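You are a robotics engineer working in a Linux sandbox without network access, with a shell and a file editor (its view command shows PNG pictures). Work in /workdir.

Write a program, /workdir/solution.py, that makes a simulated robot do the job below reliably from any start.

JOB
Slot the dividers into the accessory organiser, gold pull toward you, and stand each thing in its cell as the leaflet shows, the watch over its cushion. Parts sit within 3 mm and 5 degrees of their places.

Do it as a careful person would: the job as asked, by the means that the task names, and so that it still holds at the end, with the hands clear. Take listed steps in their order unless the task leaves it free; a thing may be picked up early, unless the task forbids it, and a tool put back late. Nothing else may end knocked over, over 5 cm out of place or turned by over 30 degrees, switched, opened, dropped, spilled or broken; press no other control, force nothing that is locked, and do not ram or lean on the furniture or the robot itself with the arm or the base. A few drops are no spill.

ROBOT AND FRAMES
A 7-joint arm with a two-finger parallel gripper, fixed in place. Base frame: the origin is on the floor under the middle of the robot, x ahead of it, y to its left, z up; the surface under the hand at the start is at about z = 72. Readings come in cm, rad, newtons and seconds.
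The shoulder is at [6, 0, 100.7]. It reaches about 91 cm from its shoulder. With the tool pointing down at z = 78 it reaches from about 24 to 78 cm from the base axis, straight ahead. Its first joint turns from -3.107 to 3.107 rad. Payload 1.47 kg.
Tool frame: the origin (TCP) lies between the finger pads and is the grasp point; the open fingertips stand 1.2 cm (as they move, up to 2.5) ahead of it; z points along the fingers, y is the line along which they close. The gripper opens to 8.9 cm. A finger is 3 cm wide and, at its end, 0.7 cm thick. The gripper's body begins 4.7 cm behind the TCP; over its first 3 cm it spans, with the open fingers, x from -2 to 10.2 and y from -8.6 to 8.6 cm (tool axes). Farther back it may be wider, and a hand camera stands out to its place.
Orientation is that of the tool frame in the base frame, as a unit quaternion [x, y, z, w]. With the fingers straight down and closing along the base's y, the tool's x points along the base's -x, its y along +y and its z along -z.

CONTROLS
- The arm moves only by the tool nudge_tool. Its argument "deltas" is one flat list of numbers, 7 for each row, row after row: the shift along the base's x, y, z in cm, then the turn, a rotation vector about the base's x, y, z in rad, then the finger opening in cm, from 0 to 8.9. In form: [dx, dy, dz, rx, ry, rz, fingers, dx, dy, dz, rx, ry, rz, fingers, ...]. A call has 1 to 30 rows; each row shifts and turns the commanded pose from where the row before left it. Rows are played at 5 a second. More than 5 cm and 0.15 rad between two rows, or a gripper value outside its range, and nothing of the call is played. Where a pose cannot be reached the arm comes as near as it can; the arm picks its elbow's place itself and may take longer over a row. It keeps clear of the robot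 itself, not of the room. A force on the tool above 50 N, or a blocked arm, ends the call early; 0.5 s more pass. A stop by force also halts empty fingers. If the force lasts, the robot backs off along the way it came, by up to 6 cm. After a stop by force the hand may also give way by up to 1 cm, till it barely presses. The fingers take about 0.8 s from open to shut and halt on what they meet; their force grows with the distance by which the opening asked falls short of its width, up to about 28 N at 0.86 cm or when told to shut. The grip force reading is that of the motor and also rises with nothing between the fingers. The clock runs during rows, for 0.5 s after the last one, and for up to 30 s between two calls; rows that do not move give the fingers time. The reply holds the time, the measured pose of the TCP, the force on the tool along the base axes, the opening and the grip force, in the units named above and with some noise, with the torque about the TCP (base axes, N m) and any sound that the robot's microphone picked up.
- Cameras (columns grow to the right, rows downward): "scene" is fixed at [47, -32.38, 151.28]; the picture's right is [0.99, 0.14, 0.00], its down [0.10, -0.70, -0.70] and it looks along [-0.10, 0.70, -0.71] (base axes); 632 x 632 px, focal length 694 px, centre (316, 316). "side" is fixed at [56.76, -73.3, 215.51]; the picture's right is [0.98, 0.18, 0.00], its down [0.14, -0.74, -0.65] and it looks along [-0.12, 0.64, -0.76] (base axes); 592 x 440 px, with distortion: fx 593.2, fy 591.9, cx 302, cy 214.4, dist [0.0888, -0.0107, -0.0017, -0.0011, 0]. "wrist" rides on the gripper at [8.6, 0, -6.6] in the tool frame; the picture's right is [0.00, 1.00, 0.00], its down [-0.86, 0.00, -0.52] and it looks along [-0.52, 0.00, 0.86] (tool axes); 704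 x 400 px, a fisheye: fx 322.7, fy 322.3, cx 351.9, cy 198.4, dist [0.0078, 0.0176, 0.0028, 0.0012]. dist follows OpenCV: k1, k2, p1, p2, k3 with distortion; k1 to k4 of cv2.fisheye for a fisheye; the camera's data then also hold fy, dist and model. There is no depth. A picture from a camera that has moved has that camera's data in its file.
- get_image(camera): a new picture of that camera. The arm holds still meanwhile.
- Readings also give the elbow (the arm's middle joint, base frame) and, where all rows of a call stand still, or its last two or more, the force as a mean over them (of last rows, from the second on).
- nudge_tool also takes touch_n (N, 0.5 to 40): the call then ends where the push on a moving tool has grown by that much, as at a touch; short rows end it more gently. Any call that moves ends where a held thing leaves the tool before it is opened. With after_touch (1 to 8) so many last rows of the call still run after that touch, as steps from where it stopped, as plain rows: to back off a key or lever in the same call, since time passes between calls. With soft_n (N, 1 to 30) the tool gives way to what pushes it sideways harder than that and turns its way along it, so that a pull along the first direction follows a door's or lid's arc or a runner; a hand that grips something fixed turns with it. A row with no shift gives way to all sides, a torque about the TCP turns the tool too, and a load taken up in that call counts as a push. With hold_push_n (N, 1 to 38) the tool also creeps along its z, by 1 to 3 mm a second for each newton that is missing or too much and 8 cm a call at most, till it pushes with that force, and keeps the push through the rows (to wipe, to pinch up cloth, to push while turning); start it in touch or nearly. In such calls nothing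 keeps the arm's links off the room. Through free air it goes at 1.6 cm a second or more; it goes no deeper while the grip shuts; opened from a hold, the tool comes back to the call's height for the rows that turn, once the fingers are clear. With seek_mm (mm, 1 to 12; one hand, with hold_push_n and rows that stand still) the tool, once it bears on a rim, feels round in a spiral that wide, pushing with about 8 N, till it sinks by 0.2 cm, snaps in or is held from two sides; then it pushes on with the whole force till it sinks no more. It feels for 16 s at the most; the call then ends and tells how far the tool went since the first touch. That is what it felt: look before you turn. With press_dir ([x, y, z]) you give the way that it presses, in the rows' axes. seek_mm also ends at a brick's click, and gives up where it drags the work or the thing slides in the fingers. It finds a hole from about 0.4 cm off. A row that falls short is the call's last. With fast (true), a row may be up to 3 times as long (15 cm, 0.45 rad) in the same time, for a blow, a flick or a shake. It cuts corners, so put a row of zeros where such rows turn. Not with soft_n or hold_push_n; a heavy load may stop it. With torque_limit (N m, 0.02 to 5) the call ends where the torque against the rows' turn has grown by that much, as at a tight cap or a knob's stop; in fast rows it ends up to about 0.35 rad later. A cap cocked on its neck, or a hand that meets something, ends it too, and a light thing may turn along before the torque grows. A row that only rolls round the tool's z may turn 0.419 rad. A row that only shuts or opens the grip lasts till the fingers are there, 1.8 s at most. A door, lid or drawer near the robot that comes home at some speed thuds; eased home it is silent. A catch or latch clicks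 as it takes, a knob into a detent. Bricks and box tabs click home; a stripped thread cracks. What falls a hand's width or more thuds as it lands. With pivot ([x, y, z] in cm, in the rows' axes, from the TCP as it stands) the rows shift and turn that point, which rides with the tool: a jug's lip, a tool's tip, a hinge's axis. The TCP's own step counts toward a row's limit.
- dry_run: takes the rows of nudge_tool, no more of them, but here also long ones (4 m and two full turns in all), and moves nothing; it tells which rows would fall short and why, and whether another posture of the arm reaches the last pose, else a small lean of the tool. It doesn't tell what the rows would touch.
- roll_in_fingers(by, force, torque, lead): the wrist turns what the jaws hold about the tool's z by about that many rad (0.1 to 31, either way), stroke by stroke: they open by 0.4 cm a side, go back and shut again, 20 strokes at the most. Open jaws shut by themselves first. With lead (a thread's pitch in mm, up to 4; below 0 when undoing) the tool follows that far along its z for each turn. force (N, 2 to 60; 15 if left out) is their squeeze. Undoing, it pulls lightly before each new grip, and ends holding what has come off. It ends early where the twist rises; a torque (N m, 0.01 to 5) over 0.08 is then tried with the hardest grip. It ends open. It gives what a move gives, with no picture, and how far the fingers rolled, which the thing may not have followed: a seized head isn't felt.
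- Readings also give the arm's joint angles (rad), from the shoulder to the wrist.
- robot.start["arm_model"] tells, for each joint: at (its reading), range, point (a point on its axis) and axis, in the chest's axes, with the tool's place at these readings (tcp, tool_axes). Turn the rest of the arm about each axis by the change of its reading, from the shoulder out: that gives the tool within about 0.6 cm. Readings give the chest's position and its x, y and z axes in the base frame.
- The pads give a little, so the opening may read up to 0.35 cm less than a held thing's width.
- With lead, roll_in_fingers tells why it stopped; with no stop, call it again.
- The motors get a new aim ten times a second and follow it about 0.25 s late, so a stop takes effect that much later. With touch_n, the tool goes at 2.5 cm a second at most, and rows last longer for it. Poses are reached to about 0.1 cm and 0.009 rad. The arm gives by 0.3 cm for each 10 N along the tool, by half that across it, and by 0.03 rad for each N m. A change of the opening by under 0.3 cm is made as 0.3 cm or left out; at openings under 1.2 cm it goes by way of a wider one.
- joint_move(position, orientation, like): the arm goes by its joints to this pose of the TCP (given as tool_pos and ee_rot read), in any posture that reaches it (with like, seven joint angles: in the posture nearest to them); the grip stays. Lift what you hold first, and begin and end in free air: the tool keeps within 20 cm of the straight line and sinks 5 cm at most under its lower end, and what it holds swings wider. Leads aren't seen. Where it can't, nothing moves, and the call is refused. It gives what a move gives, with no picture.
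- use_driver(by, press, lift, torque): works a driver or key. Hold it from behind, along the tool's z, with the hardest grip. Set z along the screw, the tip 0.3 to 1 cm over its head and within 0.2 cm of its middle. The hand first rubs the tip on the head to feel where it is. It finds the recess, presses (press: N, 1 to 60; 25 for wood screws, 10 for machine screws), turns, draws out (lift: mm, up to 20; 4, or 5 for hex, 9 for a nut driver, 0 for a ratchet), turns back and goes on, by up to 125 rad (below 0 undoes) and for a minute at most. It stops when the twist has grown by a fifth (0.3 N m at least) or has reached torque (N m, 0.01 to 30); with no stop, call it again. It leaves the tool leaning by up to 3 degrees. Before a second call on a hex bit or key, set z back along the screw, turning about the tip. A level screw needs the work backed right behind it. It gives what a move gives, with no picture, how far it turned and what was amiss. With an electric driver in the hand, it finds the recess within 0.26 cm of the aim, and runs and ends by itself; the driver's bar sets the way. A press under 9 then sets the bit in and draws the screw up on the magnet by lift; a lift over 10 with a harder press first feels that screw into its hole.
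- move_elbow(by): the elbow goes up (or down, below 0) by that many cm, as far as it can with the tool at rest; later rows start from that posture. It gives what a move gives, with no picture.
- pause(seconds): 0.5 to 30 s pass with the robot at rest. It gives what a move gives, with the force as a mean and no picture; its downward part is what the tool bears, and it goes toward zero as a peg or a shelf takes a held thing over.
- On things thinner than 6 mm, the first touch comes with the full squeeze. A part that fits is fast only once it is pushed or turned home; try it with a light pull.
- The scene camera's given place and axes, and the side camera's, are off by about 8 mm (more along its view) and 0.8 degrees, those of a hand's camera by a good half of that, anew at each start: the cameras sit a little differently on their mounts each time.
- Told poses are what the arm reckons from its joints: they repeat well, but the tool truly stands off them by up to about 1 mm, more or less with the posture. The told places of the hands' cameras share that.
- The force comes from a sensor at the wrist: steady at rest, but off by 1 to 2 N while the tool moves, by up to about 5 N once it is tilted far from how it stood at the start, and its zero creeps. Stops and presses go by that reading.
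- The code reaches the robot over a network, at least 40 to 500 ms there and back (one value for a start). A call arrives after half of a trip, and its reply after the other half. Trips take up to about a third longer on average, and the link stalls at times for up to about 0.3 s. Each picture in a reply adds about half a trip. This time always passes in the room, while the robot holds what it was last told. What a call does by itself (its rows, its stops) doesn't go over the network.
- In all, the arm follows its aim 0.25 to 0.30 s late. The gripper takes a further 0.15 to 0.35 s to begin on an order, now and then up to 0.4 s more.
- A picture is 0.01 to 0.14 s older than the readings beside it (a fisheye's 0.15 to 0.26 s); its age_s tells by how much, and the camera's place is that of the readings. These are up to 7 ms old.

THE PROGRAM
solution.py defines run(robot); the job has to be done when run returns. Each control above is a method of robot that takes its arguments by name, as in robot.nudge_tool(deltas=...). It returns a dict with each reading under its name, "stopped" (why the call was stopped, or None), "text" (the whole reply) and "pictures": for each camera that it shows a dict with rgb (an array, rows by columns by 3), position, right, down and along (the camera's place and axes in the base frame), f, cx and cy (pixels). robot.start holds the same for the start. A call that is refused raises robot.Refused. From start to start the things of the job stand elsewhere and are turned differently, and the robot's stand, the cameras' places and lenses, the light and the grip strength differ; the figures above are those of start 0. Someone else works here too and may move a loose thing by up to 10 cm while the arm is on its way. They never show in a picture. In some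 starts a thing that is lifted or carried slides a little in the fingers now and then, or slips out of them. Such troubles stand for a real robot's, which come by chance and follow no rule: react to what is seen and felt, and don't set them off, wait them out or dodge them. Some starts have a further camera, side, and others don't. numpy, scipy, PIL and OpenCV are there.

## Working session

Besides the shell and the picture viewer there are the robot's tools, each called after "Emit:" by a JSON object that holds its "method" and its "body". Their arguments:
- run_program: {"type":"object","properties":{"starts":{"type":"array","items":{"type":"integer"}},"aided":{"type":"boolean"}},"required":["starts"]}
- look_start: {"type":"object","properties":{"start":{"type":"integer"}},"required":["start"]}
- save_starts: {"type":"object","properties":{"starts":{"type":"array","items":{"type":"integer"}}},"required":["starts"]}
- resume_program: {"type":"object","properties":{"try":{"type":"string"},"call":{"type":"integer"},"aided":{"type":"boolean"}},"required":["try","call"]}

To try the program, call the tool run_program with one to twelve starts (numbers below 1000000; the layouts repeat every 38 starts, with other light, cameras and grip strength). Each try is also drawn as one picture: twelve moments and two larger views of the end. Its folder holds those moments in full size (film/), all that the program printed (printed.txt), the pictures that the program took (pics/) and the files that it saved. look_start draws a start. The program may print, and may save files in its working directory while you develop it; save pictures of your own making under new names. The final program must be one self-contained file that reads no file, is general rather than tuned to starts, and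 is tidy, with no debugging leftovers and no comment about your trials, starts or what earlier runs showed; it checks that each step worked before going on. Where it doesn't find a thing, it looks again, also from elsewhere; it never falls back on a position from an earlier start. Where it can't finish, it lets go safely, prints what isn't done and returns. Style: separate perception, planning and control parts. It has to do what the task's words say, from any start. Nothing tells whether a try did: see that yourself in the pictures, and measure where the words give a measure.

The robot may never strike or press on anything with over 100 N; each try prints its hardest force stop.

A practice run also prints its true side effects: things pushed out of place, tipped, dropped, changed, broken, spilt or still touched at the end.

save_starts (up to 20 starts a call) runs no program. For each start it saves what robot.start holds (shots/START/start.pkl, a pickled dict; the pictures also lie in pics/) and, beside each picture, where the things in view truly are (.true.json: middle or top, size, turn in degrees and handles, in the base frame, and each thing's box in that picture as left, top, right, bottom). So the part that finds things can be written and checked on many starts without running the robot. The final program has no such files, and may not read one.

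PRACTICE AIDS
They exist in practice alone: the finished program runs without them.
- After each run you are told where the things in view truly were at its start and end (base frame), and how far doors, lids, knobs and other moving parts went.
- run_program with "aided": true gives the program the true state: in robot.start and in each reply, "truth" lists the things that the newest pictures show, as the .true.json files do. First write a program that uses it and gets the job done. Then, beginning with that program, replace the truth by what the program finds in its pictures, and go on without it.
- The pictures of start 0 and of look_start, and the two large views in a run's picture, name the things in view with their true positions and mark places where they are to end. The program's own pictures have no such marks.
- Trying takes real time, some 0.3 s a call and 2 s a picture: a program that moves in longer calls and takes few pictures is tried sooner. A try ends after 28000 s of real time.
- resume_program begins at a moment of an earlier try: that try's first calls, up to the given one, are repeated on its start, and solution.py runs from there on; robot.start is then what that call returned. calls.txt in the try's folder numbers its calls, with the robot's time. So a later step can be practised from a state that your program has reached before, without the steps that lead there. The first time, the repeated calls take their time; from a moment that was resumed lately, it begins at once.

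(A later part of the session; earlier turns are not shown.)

```bash
cd /workdir; cat src/k_*.py; cat dbg.py build.py
```

```text
@dataclass
class Load:
    """A body between the fingers."""
    body: Body
    held: Pose  # its pose in the tool frame
    width: float  # what the opening reads while it is there
    site: Site  # where it was taken from
    contact: Contact


class Eyes:
    """Takes the hand's camera round the table and keeps the scene up to date."""

    def __init__(self, hand_, scene, planner):
        self.hand, self.scene, self.planner = hand_, scene, planner
        self.searches = 0
        self.tray_in_doubt = False

    def look(self, poses):
        views = []
        for pose in poses:
            self.hand.travel(pose, FULL_OPENING)
            self.hand.tidy_posture()
            views.append(self.hand.view())
        return views

    def look_all_over(self):
        """Views of the whole table, each time from other places."""
        shift = ((0, 0), (5, 5), (-4, -5))[self.searches % 3]
        self.searches += 1
        return self.look(self.planner.survey_poses(shift))

    def survey(self, pictures):
        scene, shoulder = self.scene, self.planner.kinematics.shoulder
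        scene.board = find_board([View(p) for camera, p in pictures.items() if camera != 'wrist'], shoulder, TABLE_HEIGHT)
        for _ in range(3):
            views = self.look_all_over()
            if scene.calibrate(views, shoulder):
                return scene.search(views)
        raise Trouble('the board and the leaflet are not found')

    def search(self):
        views = self.look_all_over()
        self.scene.check_others(views)
        self.scene.search(views)

    def measure_tray(self):
        """Find the organiser and measure it from close by. Gives the views."""
        for _ in range(3):
            if self.scene.tray is None:
                self.search()
            if tray := self.scene.tray:
                views = self.look(self.planner.close_views(tray))
                if self.scene.refit(tray, views):
                    self.tray_in_doubt = False
                    return views
                self.scene.lose(tray)
        raise Trouble('the organiser is not found')

    def measure(self, step):
        """Find a step's part and measure it from close by."""
        scene = self.scene
        for _ in range(3):
            if scene.tray is None or self.tray_in_doubt:
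                self.measure_tray()
            if scene.parts[step] is None:
                self.search()
            if (part := scene.parts[step]) and scene.tray:
                inside = scene.in_organiser(part)
                views = self.look(self.planner.close_views(scene.tray if inside and part.kind.symmetry == 2 else part))
                if inside:
                    scene.refit(scene.tray, views)
                found = scene.refit(part, views, True)
                if not found:
                    scene.lose(part)
                scene.check_others(views, part)
                if found and scene.tray:
                    return part
        raise Trouble('it is not found')

    def inspect(self):
        """Measure the organiser and all that is in it."""
        views = self.measure_tray()
        for part in self.scene.parts:
            if part and self.scene.in_organiser(part) and not self.scene.refit(part, views):
                self.scene.lose(part)


class Hand:
    """Moves about, picks up and sets down, and checks each of these by feel and sight."""

    def __init__(self, arm, scene, planner):
        self.arm, self.scene, self.planner = arm, scene, planner
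        self.load = None

    def view(self):
        return View(self.arm.picture(), self.arm.opening, self.scene.mount_error, self.scene.balance)

    def tidy_posture(self):
        if not self.load and self.planner.roomy(self.arm.pose):
            self.arm.tidy_posture()

    def check_load(self):
        if self.load and self.arm.reading['stopped']:
            self.arm.follow([], 3)
        if self.load and self.arm.opening < self.load.width - 0.25:
            self.scene.lose(self.load.body)
            self.load = None
            raise Trouble('it slipped out of the fingers')

    def move(self, poses, rest=0):
        """Follow poses on which nothing should be in the way."""
        free = self.arm.follow(poses, rest)
        self.check_load()
        if not free:
            raise Trouble('the arm was stopped on its way')

    def go(self, goal, step=2.0):
        self.move(self.planner.kinematics.line(self.arm.aim, goal, step))

    def travel(self, goal, opening=None):
        """Go to a pose through free air. Tells whether it was reached."""
        arm, load = self.arm, self.load and (self.load.body, self.load.held)
        if opening is not None:
            arm.asked = opening
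        for _ in range(2):
            self.move(self.planner.route(arm.aim, goal, max(arm.asked, arm.opening), load), 2)
            if arm.is_at(goal, 0.6):
                return True
            self.tidy_posture()
        return False

    def take(self, body, site, contact):
        """Grip a body and check that it is between the fingers."""
        arm, tool, width = self.arm, contact.tool, contact.grasp.width
        above = site.withdrawn(tool)
        if not self.travel(above, FULL_OPENING):
            raise Trouble('it is out of reach')
        if not self.scene.still_there(body, self.view()):
            raise Trouble('it has moved')
        arm.grip(contact.opening)
        if not (arm.feel(tool @ Pose(p=-4 * Z), 0.5, 5) and arm.feel(tool, 0.3, 4) and arm.is_at(tool)):
            arm.go(above)
            raise Trouble('the fingers met something')
        arm.grip(width - 1)
        if abs(arm.opening - width + body.kind.give) > min(0.25 + body.kind.give, 0.45 * width):
            self.let_go(contact.opening, above)
            raise Trouble('the grip is wrong')
        self.load = Load(body, contact.grasp.tool.inv(), arm.opening, site, contact)

    def let_go(self, opening, above):
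        arm = self.arm
        if self.load:
            self.load.body.pose = arm.pose @ self.load.held
        self.load = None
        arm.grip(opening)
        arm.go(arm.aim @ Pose(p=-3 * Z), 0.5)
        arm.go(above)

    def lower(self, rest):
        """Lower the load till it touches. Gives how far above its resting pose the tool then is."""
        arm = self.arm
        if arm.pose.p[2] < rest.p[2] + 1.7 or arm.feel(rest.shifted(1.5 * Z), 0.3, 4):
            arm.feel(rest.shifted(-0.6 * Z), 0.1, 3)
        self.check_load()
        return arm.pose.p[2] - rest.p[2]

    def slot_in(self, rest):
        """Ease a divider into its slots, stepping aside from whatever it meets on the way.

        Heights are those of the tool over its resting pose. The slots' mouths are met at 3 cm and a
        crossing divider's notches at 1.5 cm, or higher by as much as the divider has slid in the fingers.
        """
        arm, axes = self.arm, (rest @ self.load.held).levelled().R
        arm.feel(rest.shifted(5 * Z), 0.4, 4)
        self.move([], 3)
        free, aim, stalls = arm.wrench, rest, 0
        for _ in range(24):
            arm.feel(aim.shifted(-0.8 * Z), 0.1, 2.5)
            if arm.pose.p[2] < rest.p[2] + 2.2:
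                arm.feel(aim.shifted(-0.9 * Z), 0.06, 6.5)
            self.check_load()
            height = arm.pose.p[2] - rest.p[2]
            self.move([arm.aim.shifted(-0.08 * Z)], 3)
            force, torque = (arm.wrench - free).reshape(2, 3) @ axes
            if height < 0.35 or (height < 1.3 and force[2] > 1.5):
                return
            if np.linalg.norm(force) < 0.9:
                continue
            # A load on one end shows as a torque; the slots' slanted mouths push the divider toward their middle.
            push = np.array([force[0] + torque[1] / 0.09, force[1]])
            step = 0.08 * push / max(np.abs(push).max(), 0.8)
            if abs(force[1]) < 0.7:
                stalls += 1
                step[1] += (stalls % 4 == 0) * (0.07 if height > 2.5 else 0.025) * stalls * (-1) ** (stalls // 4)
            offset = np.clip((aim.p - rest.p) @ axes[:, :2] + step, -0.7, 0.7)
            aim = Pose(aim.R, rest.p + axes[:, :2] @ offset).turned(np.clip(2 * torque[2], -0.25, 0.25) * DEG * Z)
            self.move([aim.shifted((height + 0.12) * Z)], 1)
        raise Trouble('it does not go into its slots')

    def carry_out(self, move):
        body, goal = move.body, move.put.tool
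        self.take(body, move.source, move.take)
        self.go(move.take.tool.shifted(2 * Z), 0.4)
        self.go(move.source.lifted(move.take.tool))
        if not self.travel(move.target.lifted(goal)):
            raise Trouble('its place is out of reach')
        view = self.view()
        body.pose = self.arm.pose @ self.load.held
        if move.final and not self.scene.still_there(self.scene.tray, view):
            raise Trouble('the organiser has moved')
        if body.kind.symmetry == 2:
            self.slot_in(goal)
        elif self.lower(goal) > 1.9:
            raise Trouble('something is in the way at its place')
        self.let_go(move.put.opening, move.target.withdrawn(goal))

    def turn_organiser(self, site, contact, lift, tools):
        self.take(self.scene.tray, site, contact)
        self.go(contact.tool.shifted(lift * Z), 0.3)
        self.move(tools, 1)
        self.lower(tools[-1].shifted(-lift * Z))
        self.let_go(contact.opening, site.withdrawn(self.arm.pose))
        self.scene.tray.pose = self.scene.tray.pose.levelled()

    def come_clear(self):
        """After trouble: put back what is held, and rise clear of the table's things."""
        arm, load, safe = self.arm, self.load, self.scene.board.pose.p[2] + CARRY_HEIGHT
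        if load and load.body.kind is TRAY:
            arm.feel(arm.aim.shifted(-CARRY_HEIGHT * Z), 0.2, 3)
            self.let_go(load.contact.opening, load.site.withdrawn(arm.pose))
        elif load:
            try:
                self.go(arm.aim.shifted(max(safe - (arm.aim @ load.held).p[2], 0) * Z), 0.6)
                self.travel(load.site.lifted(load.contact.tool))
                self.lower(load.contact.tool)
                self.let_go(load.contact.opening, load.site.withdrawn(load.contact.tool))
            except Trouble:
                if self.load:
                    arm.feel(arm.aim.shifted((safe - 2 * CARRY_HEIGHT - arm.aim.p[2]) * Z), 0.3, 3)
                    self.let_go(load.contact.opening, load.site.withdrawn(arm.pose))
        arm.go(arm.aim.shifted(max(safe + 3 - arm.aim.p[2], 0) * Z), 1.0)


class Job:
    """Works through the leaflet's steps, and checks each before the next."""

    def __init__(self, robot):
        self.start, self.scene = robot.start, Scene()
        kinematics = Kinematics(robot.start)
        self.planner, self.arm = Planner(kinematics, self.scene), Arm(robot, kinematics)
        self.hand = Hand(self.arm, self.scene, self.planner)
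        self.eyes = Eyes(self.hand, self.scene, self.planner)

    def keep_trying(self, name, action, attempts):
        """Repeat an action till it tells that nothing is left to do."""
        for attempt in range(attempts):
            try:
                if action(attempt):
                    return True
            except Trouble as trouble:
                print(f'{name}: {trouble}')
                self.hand.come_clear()
                self.eyes.tray_in_doubt = True
        return False

    def face_organiser(self, attempt):
        self.eyes.measure_tray()
        if self.scene.pull_faces_robot():
            return True
        if not (turning := self.planner.turning()):
            raise Trouble('there is no way to turn it')
        self.hand.turn_organiser(*turning)
        return False

    def place(self, step, attempt):
        self.eyes.measure(step)
        if self.scene.in_place(step, 0.65 if attempt < 3 else 0.9):
            return True
        if not (move := self.planner.transfer(step)):
            raise Trouble('there is no way to move it')
        self.hand.carry_out(move)
        return False

    def left_to_do(self):
        return [step for step in range(len(LEAFLET_STEPS)) if not self.scene.in_place(step, 0.9)]

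    def work(self):
        self.eyes.survey(self.start['pictures'])
        for _ in range(3):
            if not self.keep_trying(TRAY.name, self.face_organiser, 6):
                return
            for step in self.left_to_do():
                kind = LEAFLET_STEPS[step][0]
                if not self.keep_trying(kind.name, partial(self.place, step), 8) and (kind.symmetry == 2 or kind is CUSHION):
                    return
            self.eyes.inspect()
            if not self.left_to_do() and self.scene.pull_faces_robot():
                return

    def run(self):
        home = self.arm.pose
        try:
            self.work()
            self.hand.travel(home, FULL_OPENING)
        except Trouble as trouble:
            print(trouble)
            self.hand.come_clear()
        undone = [LEAFLET_STEPS[step][0].name for step in self.left_to_do()]
        if not (self.scene.tray and self.scene.pull_faces_robot()):
            undone.insert(0, 'organiser with its pull toward the robot')
        print('Not in place: ' + ', '.join(undone) if undone else 'Everything is in its place.')


def run(robot):
    Job(robot).run()
import pickle, sys, time, traceback
class Spy:
    def __init__(s, robot):
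        s.r=robot; s.start=robot.start; s.Refused=robot.Refused; s.log=[]; s.n=0; s.job=None; s.truth={}; s.t=0
    def where(s):
        f=sys._getframe(2); out=[]
        while f and f.f_code.co_name not in ('run','<module>'):
            out.append(f.f_code.co_name); f=f.f_back
        return '/'.join(n for n in out[::-1] if n not in ('follow','picture','<listcomp>','work','keep_trying','move','view','carry_out','experiment','take2'))
    def dropping(s,L):
        k=s.job.scene.parts.index(L.body)
        if k in s.todrop: s.todrop.remove(k); return True
    def state(s):
        j=s.job; S=j.scene; P=lambda b: b and (b.pose.R,b.pose.p,b.score)
        return dict(mount=S.mount_error,balance=S.balance,board=P(S.board),leaflet=P(S.leaflet),tray=P(S.tray),parts=[P(b) for b in S.parts],holders=[P(b) for b in S.holders],
                    load=(l:=j.hand.load) and (S.parts.index(l.body) if l.body in S.parts else -1,l.held.R,l.held.p))
    def __getattr__(s,name):
        def call(**kw):
            w=s.where(); L=s.job and s.job.hand.load
            if DROP and name=='nudge_tool' and L and w=='place/travel' and s.dropping(L):
                d=np.reshape(kw['deltas'],(-1,7)).copy(); k=int(s.rng.integers(0,max(1,len(d)-3))); asked=d[0,6]; d=d[:k+4]; d[k:,6]=min(L.width+1.5,8.9)
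                s.out(f'    # INJECT {L.body.kind.name} row {k} of {len(kw["deltas"])//7}'); print(f'<drop {L.body.kind.name} {s.n}>',end=' ')
                s.r.nudge_tool(deltas=d.ravel().tolist()); s.n+=1; r=dict(s.r.nudge_tool(deltas=[0,0,0,0,0,0,asked]),stopped='the held thing left the tool')
            else: r=getattr(s.r,name)(**kw)
            s.n+=1; e=dict(n=s.n,name=name,where=w,kw=kw,r={k:v for k,v in r.items() if k!='pictures'})
            if name=='get_image':
                e['cam']={k:v for k,v in r['pictures'][kw['camera']].items() if k!='rgb'}; e['state']=s.state(); e['width']=s.job.arm.opening
            elif 'tool_pos' in r:
                s.t=r['time']
                f=lambda v,n=2:' '.join(f'{x:.{n}f}' for x in v)
                s.out(f"{s.n} {r['time']:.0f}s {w} rows {len(kw.get('deltas',[]))//7} p {f(r['tool_pos'])} F {f(r['contact_force'],1)} M {f(r['moment'])} w {r['width']:.2f} g {r['finger_force']:.0f} {(r['stopped'] or '').replace('stopped in row','STOP').split(';')[0].replace(': the force on the tool changed by as much as was asked','')}")
            s.log.append(e); return r
        return call
    def out(s,t): s.lines=getattr(s,'lines',[]) if 'lines' in s.__dict__ else []; s.lines.append(t)
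    def save(s):
        pickle.dump(dict(log=s.log,start=s.start,state=s.state()),open('log.pkl','wb')); open('log.txt','w').write('\n'.join(s.lines)+'\n')
def trace(spy,cls,name,show):
    old=getattr(cls,name)
    def new(self,*a,**k):
        t0=time.process_time(); r=old(self,*a,**k)
        try: t=show(self,r,*a,**k)
        except Exception as e: t=f'trace error {e!r}'
        if t: spy.out(f'    # {name} {t} ({time.process_time()-t0:.1f}s)')
        return r
    new.__name__=name; setattr(cls,name,new)
RESUME=None
DROP=None
def restore(job,st):
    S=job.scene;B=lambda k,v:v and Body(k,Pose(v[0],v[1]),v[2])
    S.mount_error,S.balance=st['mount'],st['balance'];S.board=B(BOARD,st['board']);S.leaflet=B(LEAFLET_STAND,st['leaflet']);S.tray=B(TRAY,st['tray'])
    S.holders=[B(HOLDERS,v) for v in st['holders']];S.parts=[B(k,v) for (k,_),v in zip(LEAFLET_STEPS,st['parts'])]
    job.arm.asked=st['asked']
    if st['load']:
        body=S.parts[st['load'][0]] if st['load'][0]>=0 else S.tray;held=Pose(*st['load'][1:]);g=Grasp(held.inv(),job.arm.opening)
        job.hand.load=Load(body,held,job.arm.opening,job.planner.site(body,body.pose,0.0,[g]),Contact(g,body.pose@g.tool,g.width+2,1,0))
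    job.eyes.survey=lambda *a:None
def run(robot):
    spy=Spy(robot); spy.lines=[]
    if RESUME:
        import base64; st=pickle.loads(base64.b64decode(RESUME)); spy.start={**st['start'],**robot.start}; spy.start.update({k:st['start'][k] for k in ('arm_model','chest axes','chest position')}); spy.n=st['n']
    job=spy.job=Job(spy); S=job.scene
    if RESUME: restore(job,st)
    spy.rng=np.random.default_rng(int(abs(robot.start['tool_pos'][0]*977+robot.start['joint angles'][3]*1e5+sum(p['rgb'][::9,::9].sum() for p in robot.start['pictures'].values()))))
    spy.todrop=list(DROP(spy.rng)) if DROP else []
    take=Hand.take
    def take2(self,*a): take(self,*a); self.view()
    Hand.take=take2
    r2=lambda v:np.round(np.asarray(v,float),2).tolist()
    trace(spy,Scene,'refit',lambda s,r,b,*a,**k:f'{b.kind.name} {r} score {b.score:.2f} mid {r2(b.middle)} yaw {b.pose.yaw/DEG:.1f} tilt {b.pose.tilt/DEG:.1f}')
    trace(spy,Scene,'in_place',lambda s,r,k,*a:(r or S.tray and S.parts[k] and S.in_organiser(S.parts[k])) and sys._getframe(2).f_code.co_name=='place' and f'{k} {r} off {r2(s.goal(k).local(s.parts[k].middle)-s.parts[k].kind.middle)} angle {s.misfit(k)[2]/DEG:.1f}')
    trace(spy,Scene,'search',lambda s,r,*a,**k:' '.join(f'{b.score:.2f}' if b else 'LOST' for b in [s.tray]+s.parts))
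    trace(spy,Scene,'lose',lambda s,r,b:b.kind.name)
    trace(spy,Scene,'calibrate',lambda s,r,*a:f'{r} {np.round(s.mount_error,3)} board {s.board.score:.2f} {r2(s.board.pose.p)}')
    trace(spy,Planner,'transfer',lambda s,m,*a,**k:m and f'{m.body.kind.name} final {m.final} cost {m.cost:.1f} grasp {r2(m.take.grasp.tool.p)} '+' '.join(f'[lee {c.leeway:.2f} open {c.opening:.2f} lean {np.arccos(-c.tool.R[2,2]*0.999999)/DEG:.0f} p {r2(c.tool.p)}]' for c in (m.take,m.put)))
    old=Trouble.__init__
    def init(self,*a): old(self,*a); spy.out(f'    # TROUBLE {a}'); print(f'[{spy.n}]',end=' ')
    Trouble.__init__=init
    try: experiment(job,spy) if 'experiment' in globals() else job.run()
    except Exception: print(traceback.format_exc()[-900:])
    finally: spy.save(); print('calls',spy.n,'time',round(spy.t),'cpu',round(time.process_time()))
import glob,sys
def text(extra=(),skip=()):
    s=''.join(open(f).read() for f in sorted(glob.glob('/workdir/src/*.py')) if not any(k in f for k in skip))
    return s+''.join('\n\n'+open(f).read() for f in extra)
if __name__=='__main__':
    t=text([a for a in sys.argv[1:] if a.endswith('.py')])
    for a in sys.argv[1:]:
        if a.startswith('DROP='): t=t.replace('DROP=None','DROP=lambda r:'+a[5:])
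    compile(t,'s','exec');open('/workdir/solution.py','w').write(t)
```

Emit:
{"method": "run_program", "body": {"starts": [100,101,102], "aided": true}}

```text
start 100: the program ran to its end; ended at 2600 s after 1190 calls; force stops 0; side effects: none; picture: runs/015_start100/film.png
truly, at the start (base frame, cm): accessory organiser middle [42.0, 0.9, 75.0], turned -179.0 degrees; long divider middle [35.5, 33.0, 74.4], turned -90.0 degrees; short divider middle [42.0, 33.0, 74.4], turned -90.0 degrees; long divider middle [48.5, 33.0, 74.4], turned -90.0 degrees; short divider middle [55.0, 33.0, 74.4], turned -90.0 degrees; coiled tan belt middle [45.6, -45.8, 74.0], turned 13.0 degrees; amber scent bottle middle [54.5, -35.6, 76.5], turned -13.0 degrees; coiled navy belt middle [68.7, -23.3, 74.0], turned -73.0 degrees; red nail varnish middle [58.8, -10.5, 76.5], turned 145.0 degrees; watch cushion middle [34.5, -30.5, 75.9], turned 96.0 degrees; white nail varnish middle [40.6, -23.0, 76.5], turned -174.0 degrees; purple ring case middle [42.5, -30.0, 75.2], turned 84.0 degrees; green balm pot middle [41.9, -14.5, 75.2], turned 93.0 degrees; teal ring case middle [64.4, -30.2, 74.7], turned 116.0 degrees; gold bangle watch middle [31.6, -16.2, 73.8], turned -30.0 degrees; blue felt board middle [45.5, 5.0, 73.0], turned -90.0 degrees
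truly, at the end (base frame, cm): accessory organiser middle [45.6, 6.9, 75.0], turned -90.0 degrees; long divider middle [43.2, 6.9, 75.7], turned -90.0 degrees; short divider middle [46.3, 3.3, 75.7], turned 180.0 degrees; long divider middle [49.4, 6.9, 75.7], turned -90.0 degrees; short divider middle [46.3, 10.4, 75.7], turned 180.0 degrees; coiled tan belt middle [52.5, 13.9, 76.2], turned -91.0 degrees; amber scent bottle middle [52.3, 7.0, 77.8], turned 0.0 degrees; coiled navy belt middle [52.4, -0.2, 76.2], turned -89.0 degrees; red nail varnish middle [46.3, 13.9, 77.8], turned 159.0 degrees; watch cushion middle [46.1, 6.9, 77.2], turned 141.0 degrees; white nail varnish middle [35.3, -16.9, 74.5], turned 3.0 degrees; purple ring case middle [40.1, 13.8, 76.5], turned 0.0 degrees; green balm pot middle [40.0, 6.9, 76.5], turned -63.0 degrees; teal ring case middle [39.9, -0.1, 76.5], turned 90.0 degrees; gold bangle watch middle [31.6, -15.9, 73.8], turned -29.0 degrees; blue felt board middle [45.5, 5.0, 73.0], turned -90.0 degrees
<drop tan belt 226> [229] tan belt: it slipped out of the fingers
[403] watch cushion: it has moved
<drop white varnish 500> [503] white varnish: it slipped out of the fingers
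<drop balm pot 557> [560] white varnish: it slipped out of the fingers
[575] white varnish: there is no way to move it
[590] white varnish: there is no way to move it
[605] white varnish: there is no way to move it
[620] white varnish: there is no way to move it
[635] white varnish: there is no way to move it
[650] white varnish: there is no way to move it
<drop purple ring case 674> [677] purple ring case: it slipped out of the fingers
<drop teal ring case 854> [857] teal ring case: it slipped out of the fingers
[965] watch: the grip is wrong
[980] watch: there is no way to move it
[995] watch: there is no way to move it
[1010] watch: there is no way to move it
[1025] watch: there is no way to move it
[1040] watch: there is no way to move it
[1055] watch: there is no way to move it
[1070] watch: there is no way to move it
[1093] long divider: there is no way to move it
[1106] long divider: there is no way to move it
[1119] long divider: there is no way to move it
[1134] long divider: there is no way to move it
[1147] long divider: there is no way to move it
[1162] long divider: there is no way to move it
[1175] long divider: there is no way to move it
[1188] long divider: there is no way to move it
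Not in place: long divider, white varnish, watch
calls 1190 time 2600 cpu 578

start 101: the program ran to its end; ended at 1629 s after 1027 calls; force stops 0; side effects: none; picture: runs/015_start101/film.png
truly, at the start (base frame, cm): accessory organiser middle [29.9, 39.6, 75.0], turned -44.0 degrees; long divider middle [2.6, 51.7, 74.4], turned -44.0 degrees; short divider middle [7.2, 56.4, 74.4], turned -44.0 degrees; long divider middle [11.7, 61.0, 74.4], turned -44.0 degrees; short divider middle [16.2, 65.7, 74.4], turned -44.0 degrees; coiled tan belt middle [62.9, 7.8, 74.5], turned -156.0 degrees; amber scent bottle middle [64.1, 23.5, 76.5], turned 125.0 degrees; coiled navy belt middle [35.3, 18.2, 74.9], turned 131.0 degrees; red nail varnish middle [48.3, 14.0, 76.5], turned -64.0 degrees; watch cushion middle [59.0, -1.7, 75.0], turned 46.0 degrees; white nail varnish middle [54.1, -7.4, 75.6], turned -128.0 degrees; purple ring case middle [58.2, 17.5, 75.2], turned 79.0 degrees; green balm pot middle [50.1, 28.6, 75.2], turned 17.0 degrees; teal ring case middle [66.8, 36.9, 74.3], turned -32.0 degrees; gold bangle watch middle [40.4, 24.4, 73.8], turned 137.0 degrees; blue felt board middle [29.7, 39.3, 73.0], turned -44.0 degrees
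truly, at the end (base frame, cm): accessory organiser middle [29.8, 39.6, 75.0], turned -44.0 degrees; long divider middle [32.4, 42.3, 75.7], turned 136.0 degrees; short divider middle [27.8, 42.5, 75.7], turned -134.0 degrees; long divider middle [28.1, 37.8, 75.7], turned 136.0 degrees; short divider middle [32.8, 37.6, 75.7], turned -134.0 degrees; coiled tan belt middle [29.5, 49.3, 76.2], turned -45.0 degrees; amber scent bottle middle [34.5, 44.6, 77.8], turned 136.0 degrees; coiled navy belt middle [39.6, 39.6, 76.2], turned -43.0 degrees; red nail varnish middle [25.2, 45.0, 77.8], turned -57.0 degrees; watch cushion middle [30.3, 40.0, 77.2], turned 91.0 degrees; white nail varnish middle [35.4, 35.3, 77.8], turned 179.0 degrees; purple ring case middle [20.9, 40.4, 76.5], turned 46.0 degrees; green balm pot middle [26.0, 35.6, 76.5], turned 76.0 degrees; teal ring case middle [30.9, 30.7, 76.5], turned -44.0 degrees; gold bangle watch middle [30.2, 40.0, 78.3], turned -44.0 degrees; blue felt board middle [29.7, 39.3, 73.0], turned -44.0 degrees
<drop scent bottle 208> [211] scent bottle: it slipped out of the fingers
[260] scent bottle: the fingers met something
[277] scent bottle: the fingers met something
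[294] scent bottle: the fingers met something
[311] scent bottle: the fingers met something
[328] scent bottle: the fingers met something
[345] scent bottle: the fingers met something
<drop red varnish 415> [418] red varnish: it slipped out of the fingers
<drop white varnish 530> [533] white varnish: it slipped out of the fingers
<drop purple ring case 641> [644] purple ring case: it slipped out of the fingers
<drop balm pot 725> [728] balm pot: it slipped out of the fingers
[928] short divider: there is no way to move it
[941] short divider: there is no way to move it
[956] short divider: there is no way to move it
[969] short divider: there is no way to move it
[984] short divider: there is no way to move it
[997] short divider: there is no way to move it
[1012] short divider: there is no way to move it
[1025] short divider: there is no way to move it
Not in place: short divider
calls 1027 time 1629 cpu 153

start 102: the program ran to its end; ended at 2235 s after 1253 calls; force stops 0; side effects: none; picture: runs/015_start102/film.png
truly, at the start (base frame, cm): accessory organiser middle [47.5, 10.0, 75.0], turned 2.0 degrees; long divider middle [35.5, 33.0, 74.4], turned -90.0 degrees; short divider middle [42.0, 33.0, 74.4], turned -90.0 degrees; long divider middle [48.5, 33.0, 74.4], turned -90.0 degrees; short divider middle [55.0, 33.0, 74.4], turned -90.0 degrees; coiled tan belt middle [50.9, -31.6, 74.9], turned 149.0 degrees; amber scent bottle middle [68.7, -25.8, 75.6], turned 131.0 degrees; coiled navy belt middle [33.6, -33.4, 74.9], turned 8.0 degrees; red nail varnish middle [30.1, -10.6, 76.5], turned 103.0 degrees; watch cushion middle [41.5, -37.3, 75.9], turned -134.0 degrees; white nail varnish middle [58.9, -10.0, 76.5],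 turned 172.0 degrees; purple ring case middle [61.0, -17.9, 75.2], turned 180.0 degrees; green balm pot middle [41.0, -12.7, 75.2], turned 120.0 degrees; teal ring case middle [30.3, -44.9, 74.3], turned -68.0 degrees; gold bangle watch middle [33.5, -20.8, 73.8], turned 155.0 degrees; blue felt board middle [45.5, 5.0, 73.0], turned -90.0 degrees
truly, at the end (base frame, cm): accessory organiser middle [45.5, 7.3, 75.0], turned -89.0 degrees; long divider middle [49.3, 7.4, 75.7], turned 91.0 degrees; short divider middle [46.3, 3.9, 75.7], turned -179.0 degrees; long divider middle [43.1, 7.4, 75.7], turned 91.0 degrees; short divider middle [46.1, 10.9, 75.7], turned -180.0 degrees; coiled tan belt middle [52.2, 14.6, 76.2], turned -91.0 degrees; amber scent bottle middle [64.8, -17.5, 74.3], turned -148.0 degrees; coiled navy belt middle [52.4, 0.4, 76.2], turned -89.0 degrees; red nail varnish middle [46.0, 14.4, 77.8], turned -151.0 degrees; watch cushion middle [46.2, 7.8, 77.2], turned -88.0 degrees; white nail varnish middle [46.3, 0.3, 77.8], turned -154.0 degrees; purple ring case middle [39.8, 14.4, 76.5], turned -89.0 degrees; green balm pot middle [40.0, 7.4, 76.5], turned -179.0 degrees; teal ring case middle [40.2, 0.5, 76.5], turned 1.0 degrees; gold bangle watch middle [45.9, 7.6, 78.3], turned -88.0 degrees; blue felt board middle [45.5, 5.0, 73.0], turned -90.0 degrees
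<drop tan belt 296> [299] tan belt: it slipped out of the fingers
<drop scent bottle 380> [383] scent bottle: it slipped out of the fingers
<drop purple ring case 445> [448] scent bottle: it slipped out of the fingers
[474] scent bottle: something is in the way at its place
[509] scent bottle: something is in the way at its place
[544] scent bottle: something is in the way at its place
[600] scent bottle: something is in the way at its place
[620] scent bottle: there is no way to move it
<drop navy belt 644> [647] navy belt: it slipped out of the fingers
<drop watch 978> [981] watch: it slipped out of the fingers
[1084] scent bottle: there is no way to move it
[1095] scent bottle: there is no way to move it
[1106] scent bottle: there is no way to move it
[1117] scent bottle: there is no way to move it
[1128] scent bottle: there is no way to move it
[1139] scent bottle: there is no way to move it
[1152] scent bottle: there is no way to move it
[1163] scent bottle: there is no way to move it
[1174] watch cushion: there is no way to move it
[1185] watch cushion: there is no way to move it
[1196] watch cushion: there is no way to move it
[1207] watch cushion: there is no way to move it
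[1218] watch cushion: there is no way to move it
[1229] watch cushion: there is no way to move it
[1240] watch cushion: there is no way to move it
[1251] watch cushion: there is no way to move it
Not in place: scent bottle, watch cushion
calls 1253 time 2235 cpu 248
```

```bash
cd /workdir; cat lg.sh v4.py score.py; echo; grep -n "#" runs/015_start100/log.txt | sed -n 1,400p | awk 'NR>45' | cut -c1-190 | grep -v "in_place" | sed -n 1,110p
```

```text
#!/bin/bash
# lg.sh RUN lo hi [pattern]
awk -v lo=$2 -v hi=$3 '/^[0-9]/{n=$1} n>=lo&&n<=hi' runs/$1/log.txt | grep -vE "tidy_posture|search/look|look_all_over" | grep -E "${4:-.}" | sed 's/place\///; s/ rows / r/' | cut -c1-${W:-170}
from dev import *
L=Log(sys.argv[1]);ims=[]
for a in sys.argv[2:]:
    n=min(e['n'] for e in L.pics if e['n']>=int(a));v=L.view(n);ims.append(overlay(v,[],None,1.0));print(n,L.by[n]['where'],[(t['name'][:5],t['centre'],t['yaw'],t['tilt']) for t in L.truth(n) if 'divider' in t['name'] and 0])
show(ims,2)
"""true end state from the last aided pictures"""
from dev import *
for run in sys.argv[1:]:
    L=Log(run);T={}
    for e in L.pics[-3:]:
        for t in L.truth(e['n']): T[(t['name'],tuple(t['centre']))]=t
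    T=list(T.values());tr=[t for t in T if kind_of(t) is TRAY]
    if not tr: print(run,'no tray');continue
    tray=true_body(tr[0]);out=[];worst=[0,0]
    for k,(kind,place) in enumerate(LEAFLET_STEPS):
        g=tray.pose@place;c=[t for t in T if kind_of(t) is kind]
        if not c: out.append(f'{kind.name} unseen');continue
        t=min(c,key=lambda t:np.linalg.norm(true_body(t).middle-g.apply(kind.middle)));b=true_body(t);off=g.local(b.middle)-kind.middle
        a=abs(wrap(b.pose.yaw-g.yaw,2*np.pi/(kind.symmetry or 1e9)))/DEG;d=np.linalg.norm(off[:2]);worst=[max(worst[0],d),max(worst[1],a,t['tilt'])]
        if d>0.22 or abs(off[2])>0.15 or a>3 or t['tilt']>3: out.append(f'{kind.name} {off} yaw {a:.0f} tilt {t["tilt"]}')
    print(run,'tray yaw off',round(wrap(tray.pose.yaw-L.scene().board.pose.yaw)/DEG,1),'worst',np.round(worst,2),'; '.join(out))

302:    # refit navy belt True score 1.13 mid [68.54, -23.42, 74.0] yaw -72.8 tilt 0.0 (0.4s)
303:    # transfer navy belt final True cost 1.4 grasp [0.0, 0.0, 5.44] [lee 1.10 open 7.20 lean 0 p [68.54, -23.42, 77.44]] [lee 0.68 open 7.20 lean 0 p [52.27, -0.24, 79.65]] (3.1s)
320:    # refit organiser True score 0.85 mid [46.16, 6.81, 75.01] yaw -90.5 tilt 0.0 (0.1s)
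321:    # refit navy belt True score 1.00 mid [52.27, -0.33, 76.26] yaw -90.0 tilt 0.0 (0.6s)
325:    # refit red varnish True score 1.00 mid [58.69, -10.62, 76.41] yaw -90.1 tilt 0.0 (0.1s)
326:    # transfer red varnish final True cost 0.0 grasp [0.0, 0.0, 7.09] [lee 1.10 open 3.80 lean 0 p [58.69, -10.62, 79.9]] [lee 1.10 open 3.80 lean 0 p [46.22, 13.81, 81.28]] (2.6s)
343:    # refit organiser True score 0.83 mid [46.16, 6.78, 75.02] yaw -90.4 tilt 0.0 (0.1s)
344:    # refit red varnish True score 0.68 mid [46.18, 13.78, 77.71] yaw -75.8 tilt 0.0 (0.3s)
350:    # refit watch cushion True score 1.05 mid [34.37, -30.57, 75.93] yaw -90.1 tilt 0.0 (0.1s)
351:    # transfer watch cushion final True cost 0.2 grasp [0.0, 0.0, 6.04] [lee 1.10 open 6.00 lean 0 p [34.37, -30.57, 78.97]] [lee 0.85 open 6.00 lean 0 p [46.16, 6.78, 80.23]] (2.1s)
353:    # TROUBLE ('it has moved',)
360:    # refit organiser True score 0.90 mid [46.14, 6.82, 75.03] yaw -90.4 tilt 0.0 (0.1s)
365:    # refit watch cushion False score 1.05 mid [34.37, -30.57, 75.93] yaw -90.1 tilt 0.0 (0.3s)
366:    # lose watch cushion (0.0s)
393:    # search 0.90 1.08 1.09 0.96 1.02 1.08 0.80 1.00 0.68 0.94 0.87 1.00 0.99 1.15 1.02 (2.4s)
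398:    # refit watch cushion True score 1.01 mid [32.83, -25.34, 75.95] yaw -90.1 tilt 0.0 (0.1s)
399:    # transfer watch cushion final True cost 0.2 grasp [0.0, 0.0, 6.04] [lee 1.10 open 6.00 lean 0 p [32.83, -25.34, 78.99]] [lee 0.86 open 6.00 lean 0 p [46.14, 6.82, 80.25]] (2.1s)
418:    # refit organiser True score 0.89 mid [46.17, 6.81, 75.03] yaw -90.4 tilt 0.0 (0.1s)
419:    # refit watch cushion True score 0.89 mid [46.06, 6.76, 77.24] yaw -45.5 tilt 0.0 (0.1s)
425:    # refit white varnish True score 0.78 mid [40.44, -23.08, 76.38] yaw -90.1 tilt 0.0 (0.1s)
426:    # transfer white varnish final True cost 0.0 grasp [0.0, 0.0, 7.09] [lee 1.10 open 3.80 lean 0 p [40.44, -23.08, 79.87]] [lee 1.10 open 3.80 lean 0 p [46.12, -0.19, 81.3]] (2.4s)
434:    # INJECT white varnish row 0 of 12
437:    # lose white varnish (0.0s)
438:    # TROUBLE ('it slipped out of the fingers',)
445:    # refit organiser True score 0.90 mid [46.13, 6.81, 75.03] yaw -90.4 tilt 0.0 (0.2s)
466:    # refit balm pot True score 0.93 mid [41.86, -12.76, 75.1] yaw -89.9 tilt 0.0 (0.1s)
467:    # search 0.90 1.08 1.09 0.96 1.02 1.08 0.80 1.00 0.68 0.89 1.07 1.00 0.93 1.15 1.02 (1.0s)
470:    # refit white varnish True score 0.94 mid [35.11, -17.08, 74.5] yaw 96.4 tilt 95.5 (0.1s)
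471:    # transfer balm pot final False cost 0.0 grasp [0.0, 0.0, 4.28] [lee 1.10 open 6.90 lean 0 p [41.86, -12.76, 77.09]] [lee 1.10 open 6.90 lean 0 p [50.4, -12.59, 77.1]] (49.8s)
479:    # INJECT balm pot row 0 of 6
482:    # lose balm pot (0.0s)
483:    # TROUBLE ('it slipped out of the fingers',)
490:    # refit organiser True score 0.90 mid [46.14, 6.82, 75.02] yaw -90.5 tilt 0.0 (0.1s)
495:    # refit white varnish True score 0.95 mid [35.11, -17.09, 74.5] yaw 96.2 tilt 95.5 (0.1s)
496:    # TROUBLE ('there is no way to move it',)
503:    # refit organiser True score 0.91 mid [46.14, 6.8, 75.03] yaw -90.4 tilt 0.0 (0.1s)
508:    # refit white varnish True score 0.92 mid [35.12, -17.07, 74.49] yaw 96.1 tilt 95.4 (0.1s)
509:    # TROUBLE ('there is no way to move it',)
516:    # refit organiser True score 0.90 mid [46.14, 6.81, 75.04] yaw -90.5 tilt 0.0 (0.2s)
521:    # refit white varnish True score 0.96 mid [35.12, -17.07, 74.45] yaw 96.1 tilt 95.3 (0.1s)
522:    # TROUBLE ('there is no way to move it',)
529:    # refit organiser True score 0.91 mid [46.14, 6.82, 75.03] yaw -90.5 tilt 0.0 (0.1s)
534:    # refit white varnish True score 0.94 mid [35.14, -17.07, 74.5] yaw 96.3 tilt 95.4 (0.0s)
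535:    # TROUBLE ('there is no way to move it',)
542:    # refit organiser True score 0.91 mid [46.16, 6.81, 75.02] yaw -90.5 tilt 0.0 (0.1s)
547:    # refit white varnish True score 0.93 mid [35.12, -17.05, 74.5] yaw 96.2 tilt 95.4 (0.1s)
548:    # TROUBLE ('there is no way to move it',)
555:    # refit organiser True score 0.91 mid [46.14, 6.81, 75.03] yaw -90.5 tilt 0.0 (0.1s)
560:    # refit white varnish True score 0.94 mid [35.11, -17.07, 74.46] yaw 96.1 tilt 95.3 (0.1s)
561:    # TROUBLE ('there is no way to move it',)
568:    # refit organiser True score 0.91 mid [46.15, 6.8, 75.03] yaw -90.5 tilt 0.0 (0.2s)
573:    # refit purple ring case True score 1.07 mid [42.37, -30.11, 75.15] yaw -96.3 tilt 0.0 (0.1s)
574:    # transfer purple ring case final True cost 1.4 grasp [0.0, 0.0, 4.77] [lee 1.10 open 6.20 lean 0 p [42.37, -30.11, 77.62]] [lee 0.12 open 4.70 lean 0 p [40.0, 13.85, 78.98]] (0.6s)
582:    # INJECT purple ring case row 11 of 24
585:    # lose purple ring case (0.0s)
586:    # TROUBLE ('it slipped out of the fingers',)
593:    # refit organiser True score 0.90 mid [46.15, 6.8, 75.04] yaw -90.4 tilt 0.0 (0.1s)
612:    # search 0.90 1.08 1.09 0.96 1.02 1.08 0.80 1.00 0.68 0.89 0.94 1.07 1.10 1.15 1.02 (2.6s)
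615:    # refit purple ring case True score 0.99 mid [39.61, -7.93, 74.91] yaw -128.5 tilt 89.9 (0.1s)
616:    # transfer purple ring case final False cost 4.3 grasp [-0.83, 0.0, 4.5] [lee 0.84 open 6.20 lean 54 p [38.27, -9.67, 75.75]] [lee 1.10 open 6.20 lean 36 p [46.23, -17.59, 77.32]] (2
635:    # refit purple ring case True score 1.01 mid [45.36, -17.79, 75.19] yaw 179.8 tilt 0.0 (0.1s)
636:    # transfer purple ring case final True cost 1.3 grasp [0.0, 0.0, 4.77] [lee 1.10 open 6.20 lean 0 p [45.36, -17.79, 77.66]] [lee 0.13 open 4.70 lean 0 p [40.0, 13.84, 78.99]] (0.6s)
655:    # refit organiser True score 0.80 mid [46.16, 6.82, 75.04] yaw -90.4 tilt 0.0 (0.1s)
656:    # refit purple ring case True score 0.90 mid [40.07, 13.73, 76.59] yaw 179.3 tilt 0.0 (0.0s)
662:    # refit balm pot True score 1.00 mid [48.77, -7.57, 75.17] yaw 78.6 tilt 86.7 (0.1s)
663:    # transfer balm pot final False cost 2.0 grasp [-1.33, 0.0, 2.19] [lee 1.10 open 6.90 lean 3 p [48.75, -7.75, 76.48]] [lee 1.10 open 6.90 lean 6 p [48.37, -12.69, 76.49]] (20.5s)
680:    # refit balm pot True score 1.03 mid [48.36, -12.83, 75.18] yaw 73.5 tilt 86.6 (0.0s)
681:    # transfer balm pot final False cost 4.1 grasp [-0.99, 0.0, 5.19] [lee 1.10 open 6.90 lean 39 p [49.17, -10.12, 76.35]] [lee 1.10 open 6.90 lean 48 p [49.36, -12.33, 78.01]] (13.0s)
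700:    # refit balm pot True score 1.01 mid [48.25, -12.65, 75.09] yaw -165.5 tilt 0.0 (0.1s)
701:    # transfer balm pot final True cost 0.9 grasp [0.0, 0.0, 5.63] [lee 1.10 open 6.90 lean 0 p [48.25, -12.65, 78.42]] [lee 0.52 open 6.90 lean 0 p [39.96, 6.86, 79.85]] (3.5s)
720:    # refit organiser True score 0.89 mid [46.16, 6.81, 75.03] yaw -90.4 tilt 0.0 (0.1s)
721:    # refit balm pot True score 0.81 mid [39.9, 6.82, 76.44] yaw -105.5 tilt 0.0 (0.1s)
727:    # refit teal ring case True score 1.10 mid [64.28, -30.41, 74.6] yaw -64.8 tilt 18.2 (0.0s)
728:    # transfer teal ring case final True cost 2.3 grasp [-0.0, -0.3, 5.19] [lee 1.10 open 6.20 lean 6 p [64.83, -30.12, 77.44]] [lee 0.20 open 4.40 lean 12 p [39.62, -0.14, 79.4]] (0.6s)
736:    # INJECT teal ring case row 3 of 18
739:    # lose teal ring case (0.0s)
740:    # TROUBLE ('it slipped out of the fingers',)
747:    # refit organiser True score 0.89 mid [46.13, 6.81, 75.01] yaw -90.4 tilt 0.0 (0.1s)
776:    # search 0.89 1.08 1.09 0.96 1.02 1.08 0.80 1.00 0.68 0.89 0.94 0.90 0.81 1.11 1.02 (0.9s)
779:    # refit teal ring case True score 1.05 mid [50.89, -25.09, 74.86] yaw -154.0 tilt 90.1 (0.0s)
780:    # transfer teal ring case final False cost 4.9 grasp [-1.23, 0.0, 3.16] [lee 1.10 open 6.20 lean 30 p [50.12, -25.46, 76.09]] [lee 1.10 open 6.20 lean 60 p [50.51, -25.45, 75.98]] (1
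797:    # refit teal ring case True score 1.17 mid [51.41, -24.76, 75.23] yaw 44.4 tilt 0.0 (0.1s)
798:    # transfer teal ring case final True cost 1.4 grasp [0.0, 0.0, 5.45] [lee 1.10 open 6.20 lean 0 p [51.41, -24.76, 78.38]] [lee 0.43 open 6.20 lean 0 p [39.88, -0.14, 79.63]] (0.6s)
815:    # refit organiser True score 0.89 mid [46.16, 6.81, 75.04] yaw -90.4 tilt 0.0 (0.1s)
816:    # refit teal ring case True score 0.81 mid [39.78, -0.19, 76.58] yaw 179.7 tilt 0.0 (0.1s)
820:    # refit watch True score 0.94 mid [31.58, -16.09, 73.85] yaw 68.6 tilt 0.0 (0.4s)
821:    # transfer watch final True cost 0.6 grasp [0.0, 0.0, 2.58] [lee 0.80 open 7.10 lean 0 p [31.58, -16.09, 75.53]] [lee 0.88 open 7.10 lean 0 p [46.16, 6.81, 80.0]] (0.6s)
830:    # TROUBLE ('the grip is wrong',)
837:    # refit organiser True score 0.86 mid [46.15, 6.81, 75.02] yaw -90.4 tilt 0.0 (0.2s)
842:    # refit watch True score 0.93 mid [31.58, -15.82, 73.81] yaw -29.8 tilt 0.0 (0.3s)
843:    # TROUBLE ('there is no way to move it',)
850:    # refit organiser True score 0.87 mid [46.14, 6.81, 75.01] yaw -90.5 tilt 0.0 (0.1s)
855:    # refit watch True score 0.96 mid [31.59, -15.79, 73.75] yaw -29.0 tilt 0.0 (0.4s)
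856:    # TROUBLE ('there is no way to move it',)
863:    # refit organiser True score 0.86 mid [46.15, 6.82, 75.0] yaw -90.5 tilt 0.0 (0.1s)
868:    # refit watch True score 0.95 mid [31.59, -15.82, 73.79] yaw -29.0 tilt 0.0 (0.3s)
869:    # TROUBLE ('there is no way to move it',)
876:    # refit organiser True score 0.86 mid [46.14, 6.81, 75.01] yaw -90.4 tilt 0.0 (0.1s)
881:    # refit watch True score 0.93 mid [31.59, -15.82, 73.78] yaw -29.8 tilt 0.0 (0.3s)
882:    # TROUBLE ('there is no way to move it',)
889:    # refit organiser True score 0.87 mid [46.16, 6.82, 75.02] yaw -90.5 tilt 0.0 (0.1s)
894:    # refit watch True score 0.95 mid [31.61, -15.81, 73.77] yaw -29.2 tilt 0.0 (0.3s)
895:    # TROUBLE ('there is no way to move it',)
902:    # refit organiser True score 0.87 mid [46.15, 6.82, 75.02] yaw -90.4 tilt 0.0 (0.1s)
907:    # refit watch True score 0.95 mid [31.59, -15.83, 73.79] yaw -29.5 tilt 0.0 (0.4s)
908:    # TROUBLE ('there is no way to move it',)
915:    # refit organiser True score 0.88 mid [46.15, 6.81, 75.0] yaw -90.4 tilt 0.0 (0.1s)
920:    # refit watch True score 0.95 mid [31.59, -15.81, 73.81] yaw -29.8 tilt 0.0 (0.3s)
921:    # TROUBLE ('there is no way to move it',)
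928:    # refit organiser True score 0.88 mid [46.13, 6.83, 75.01] yaw -90.4 tilt 0.0 (0.1s)
```

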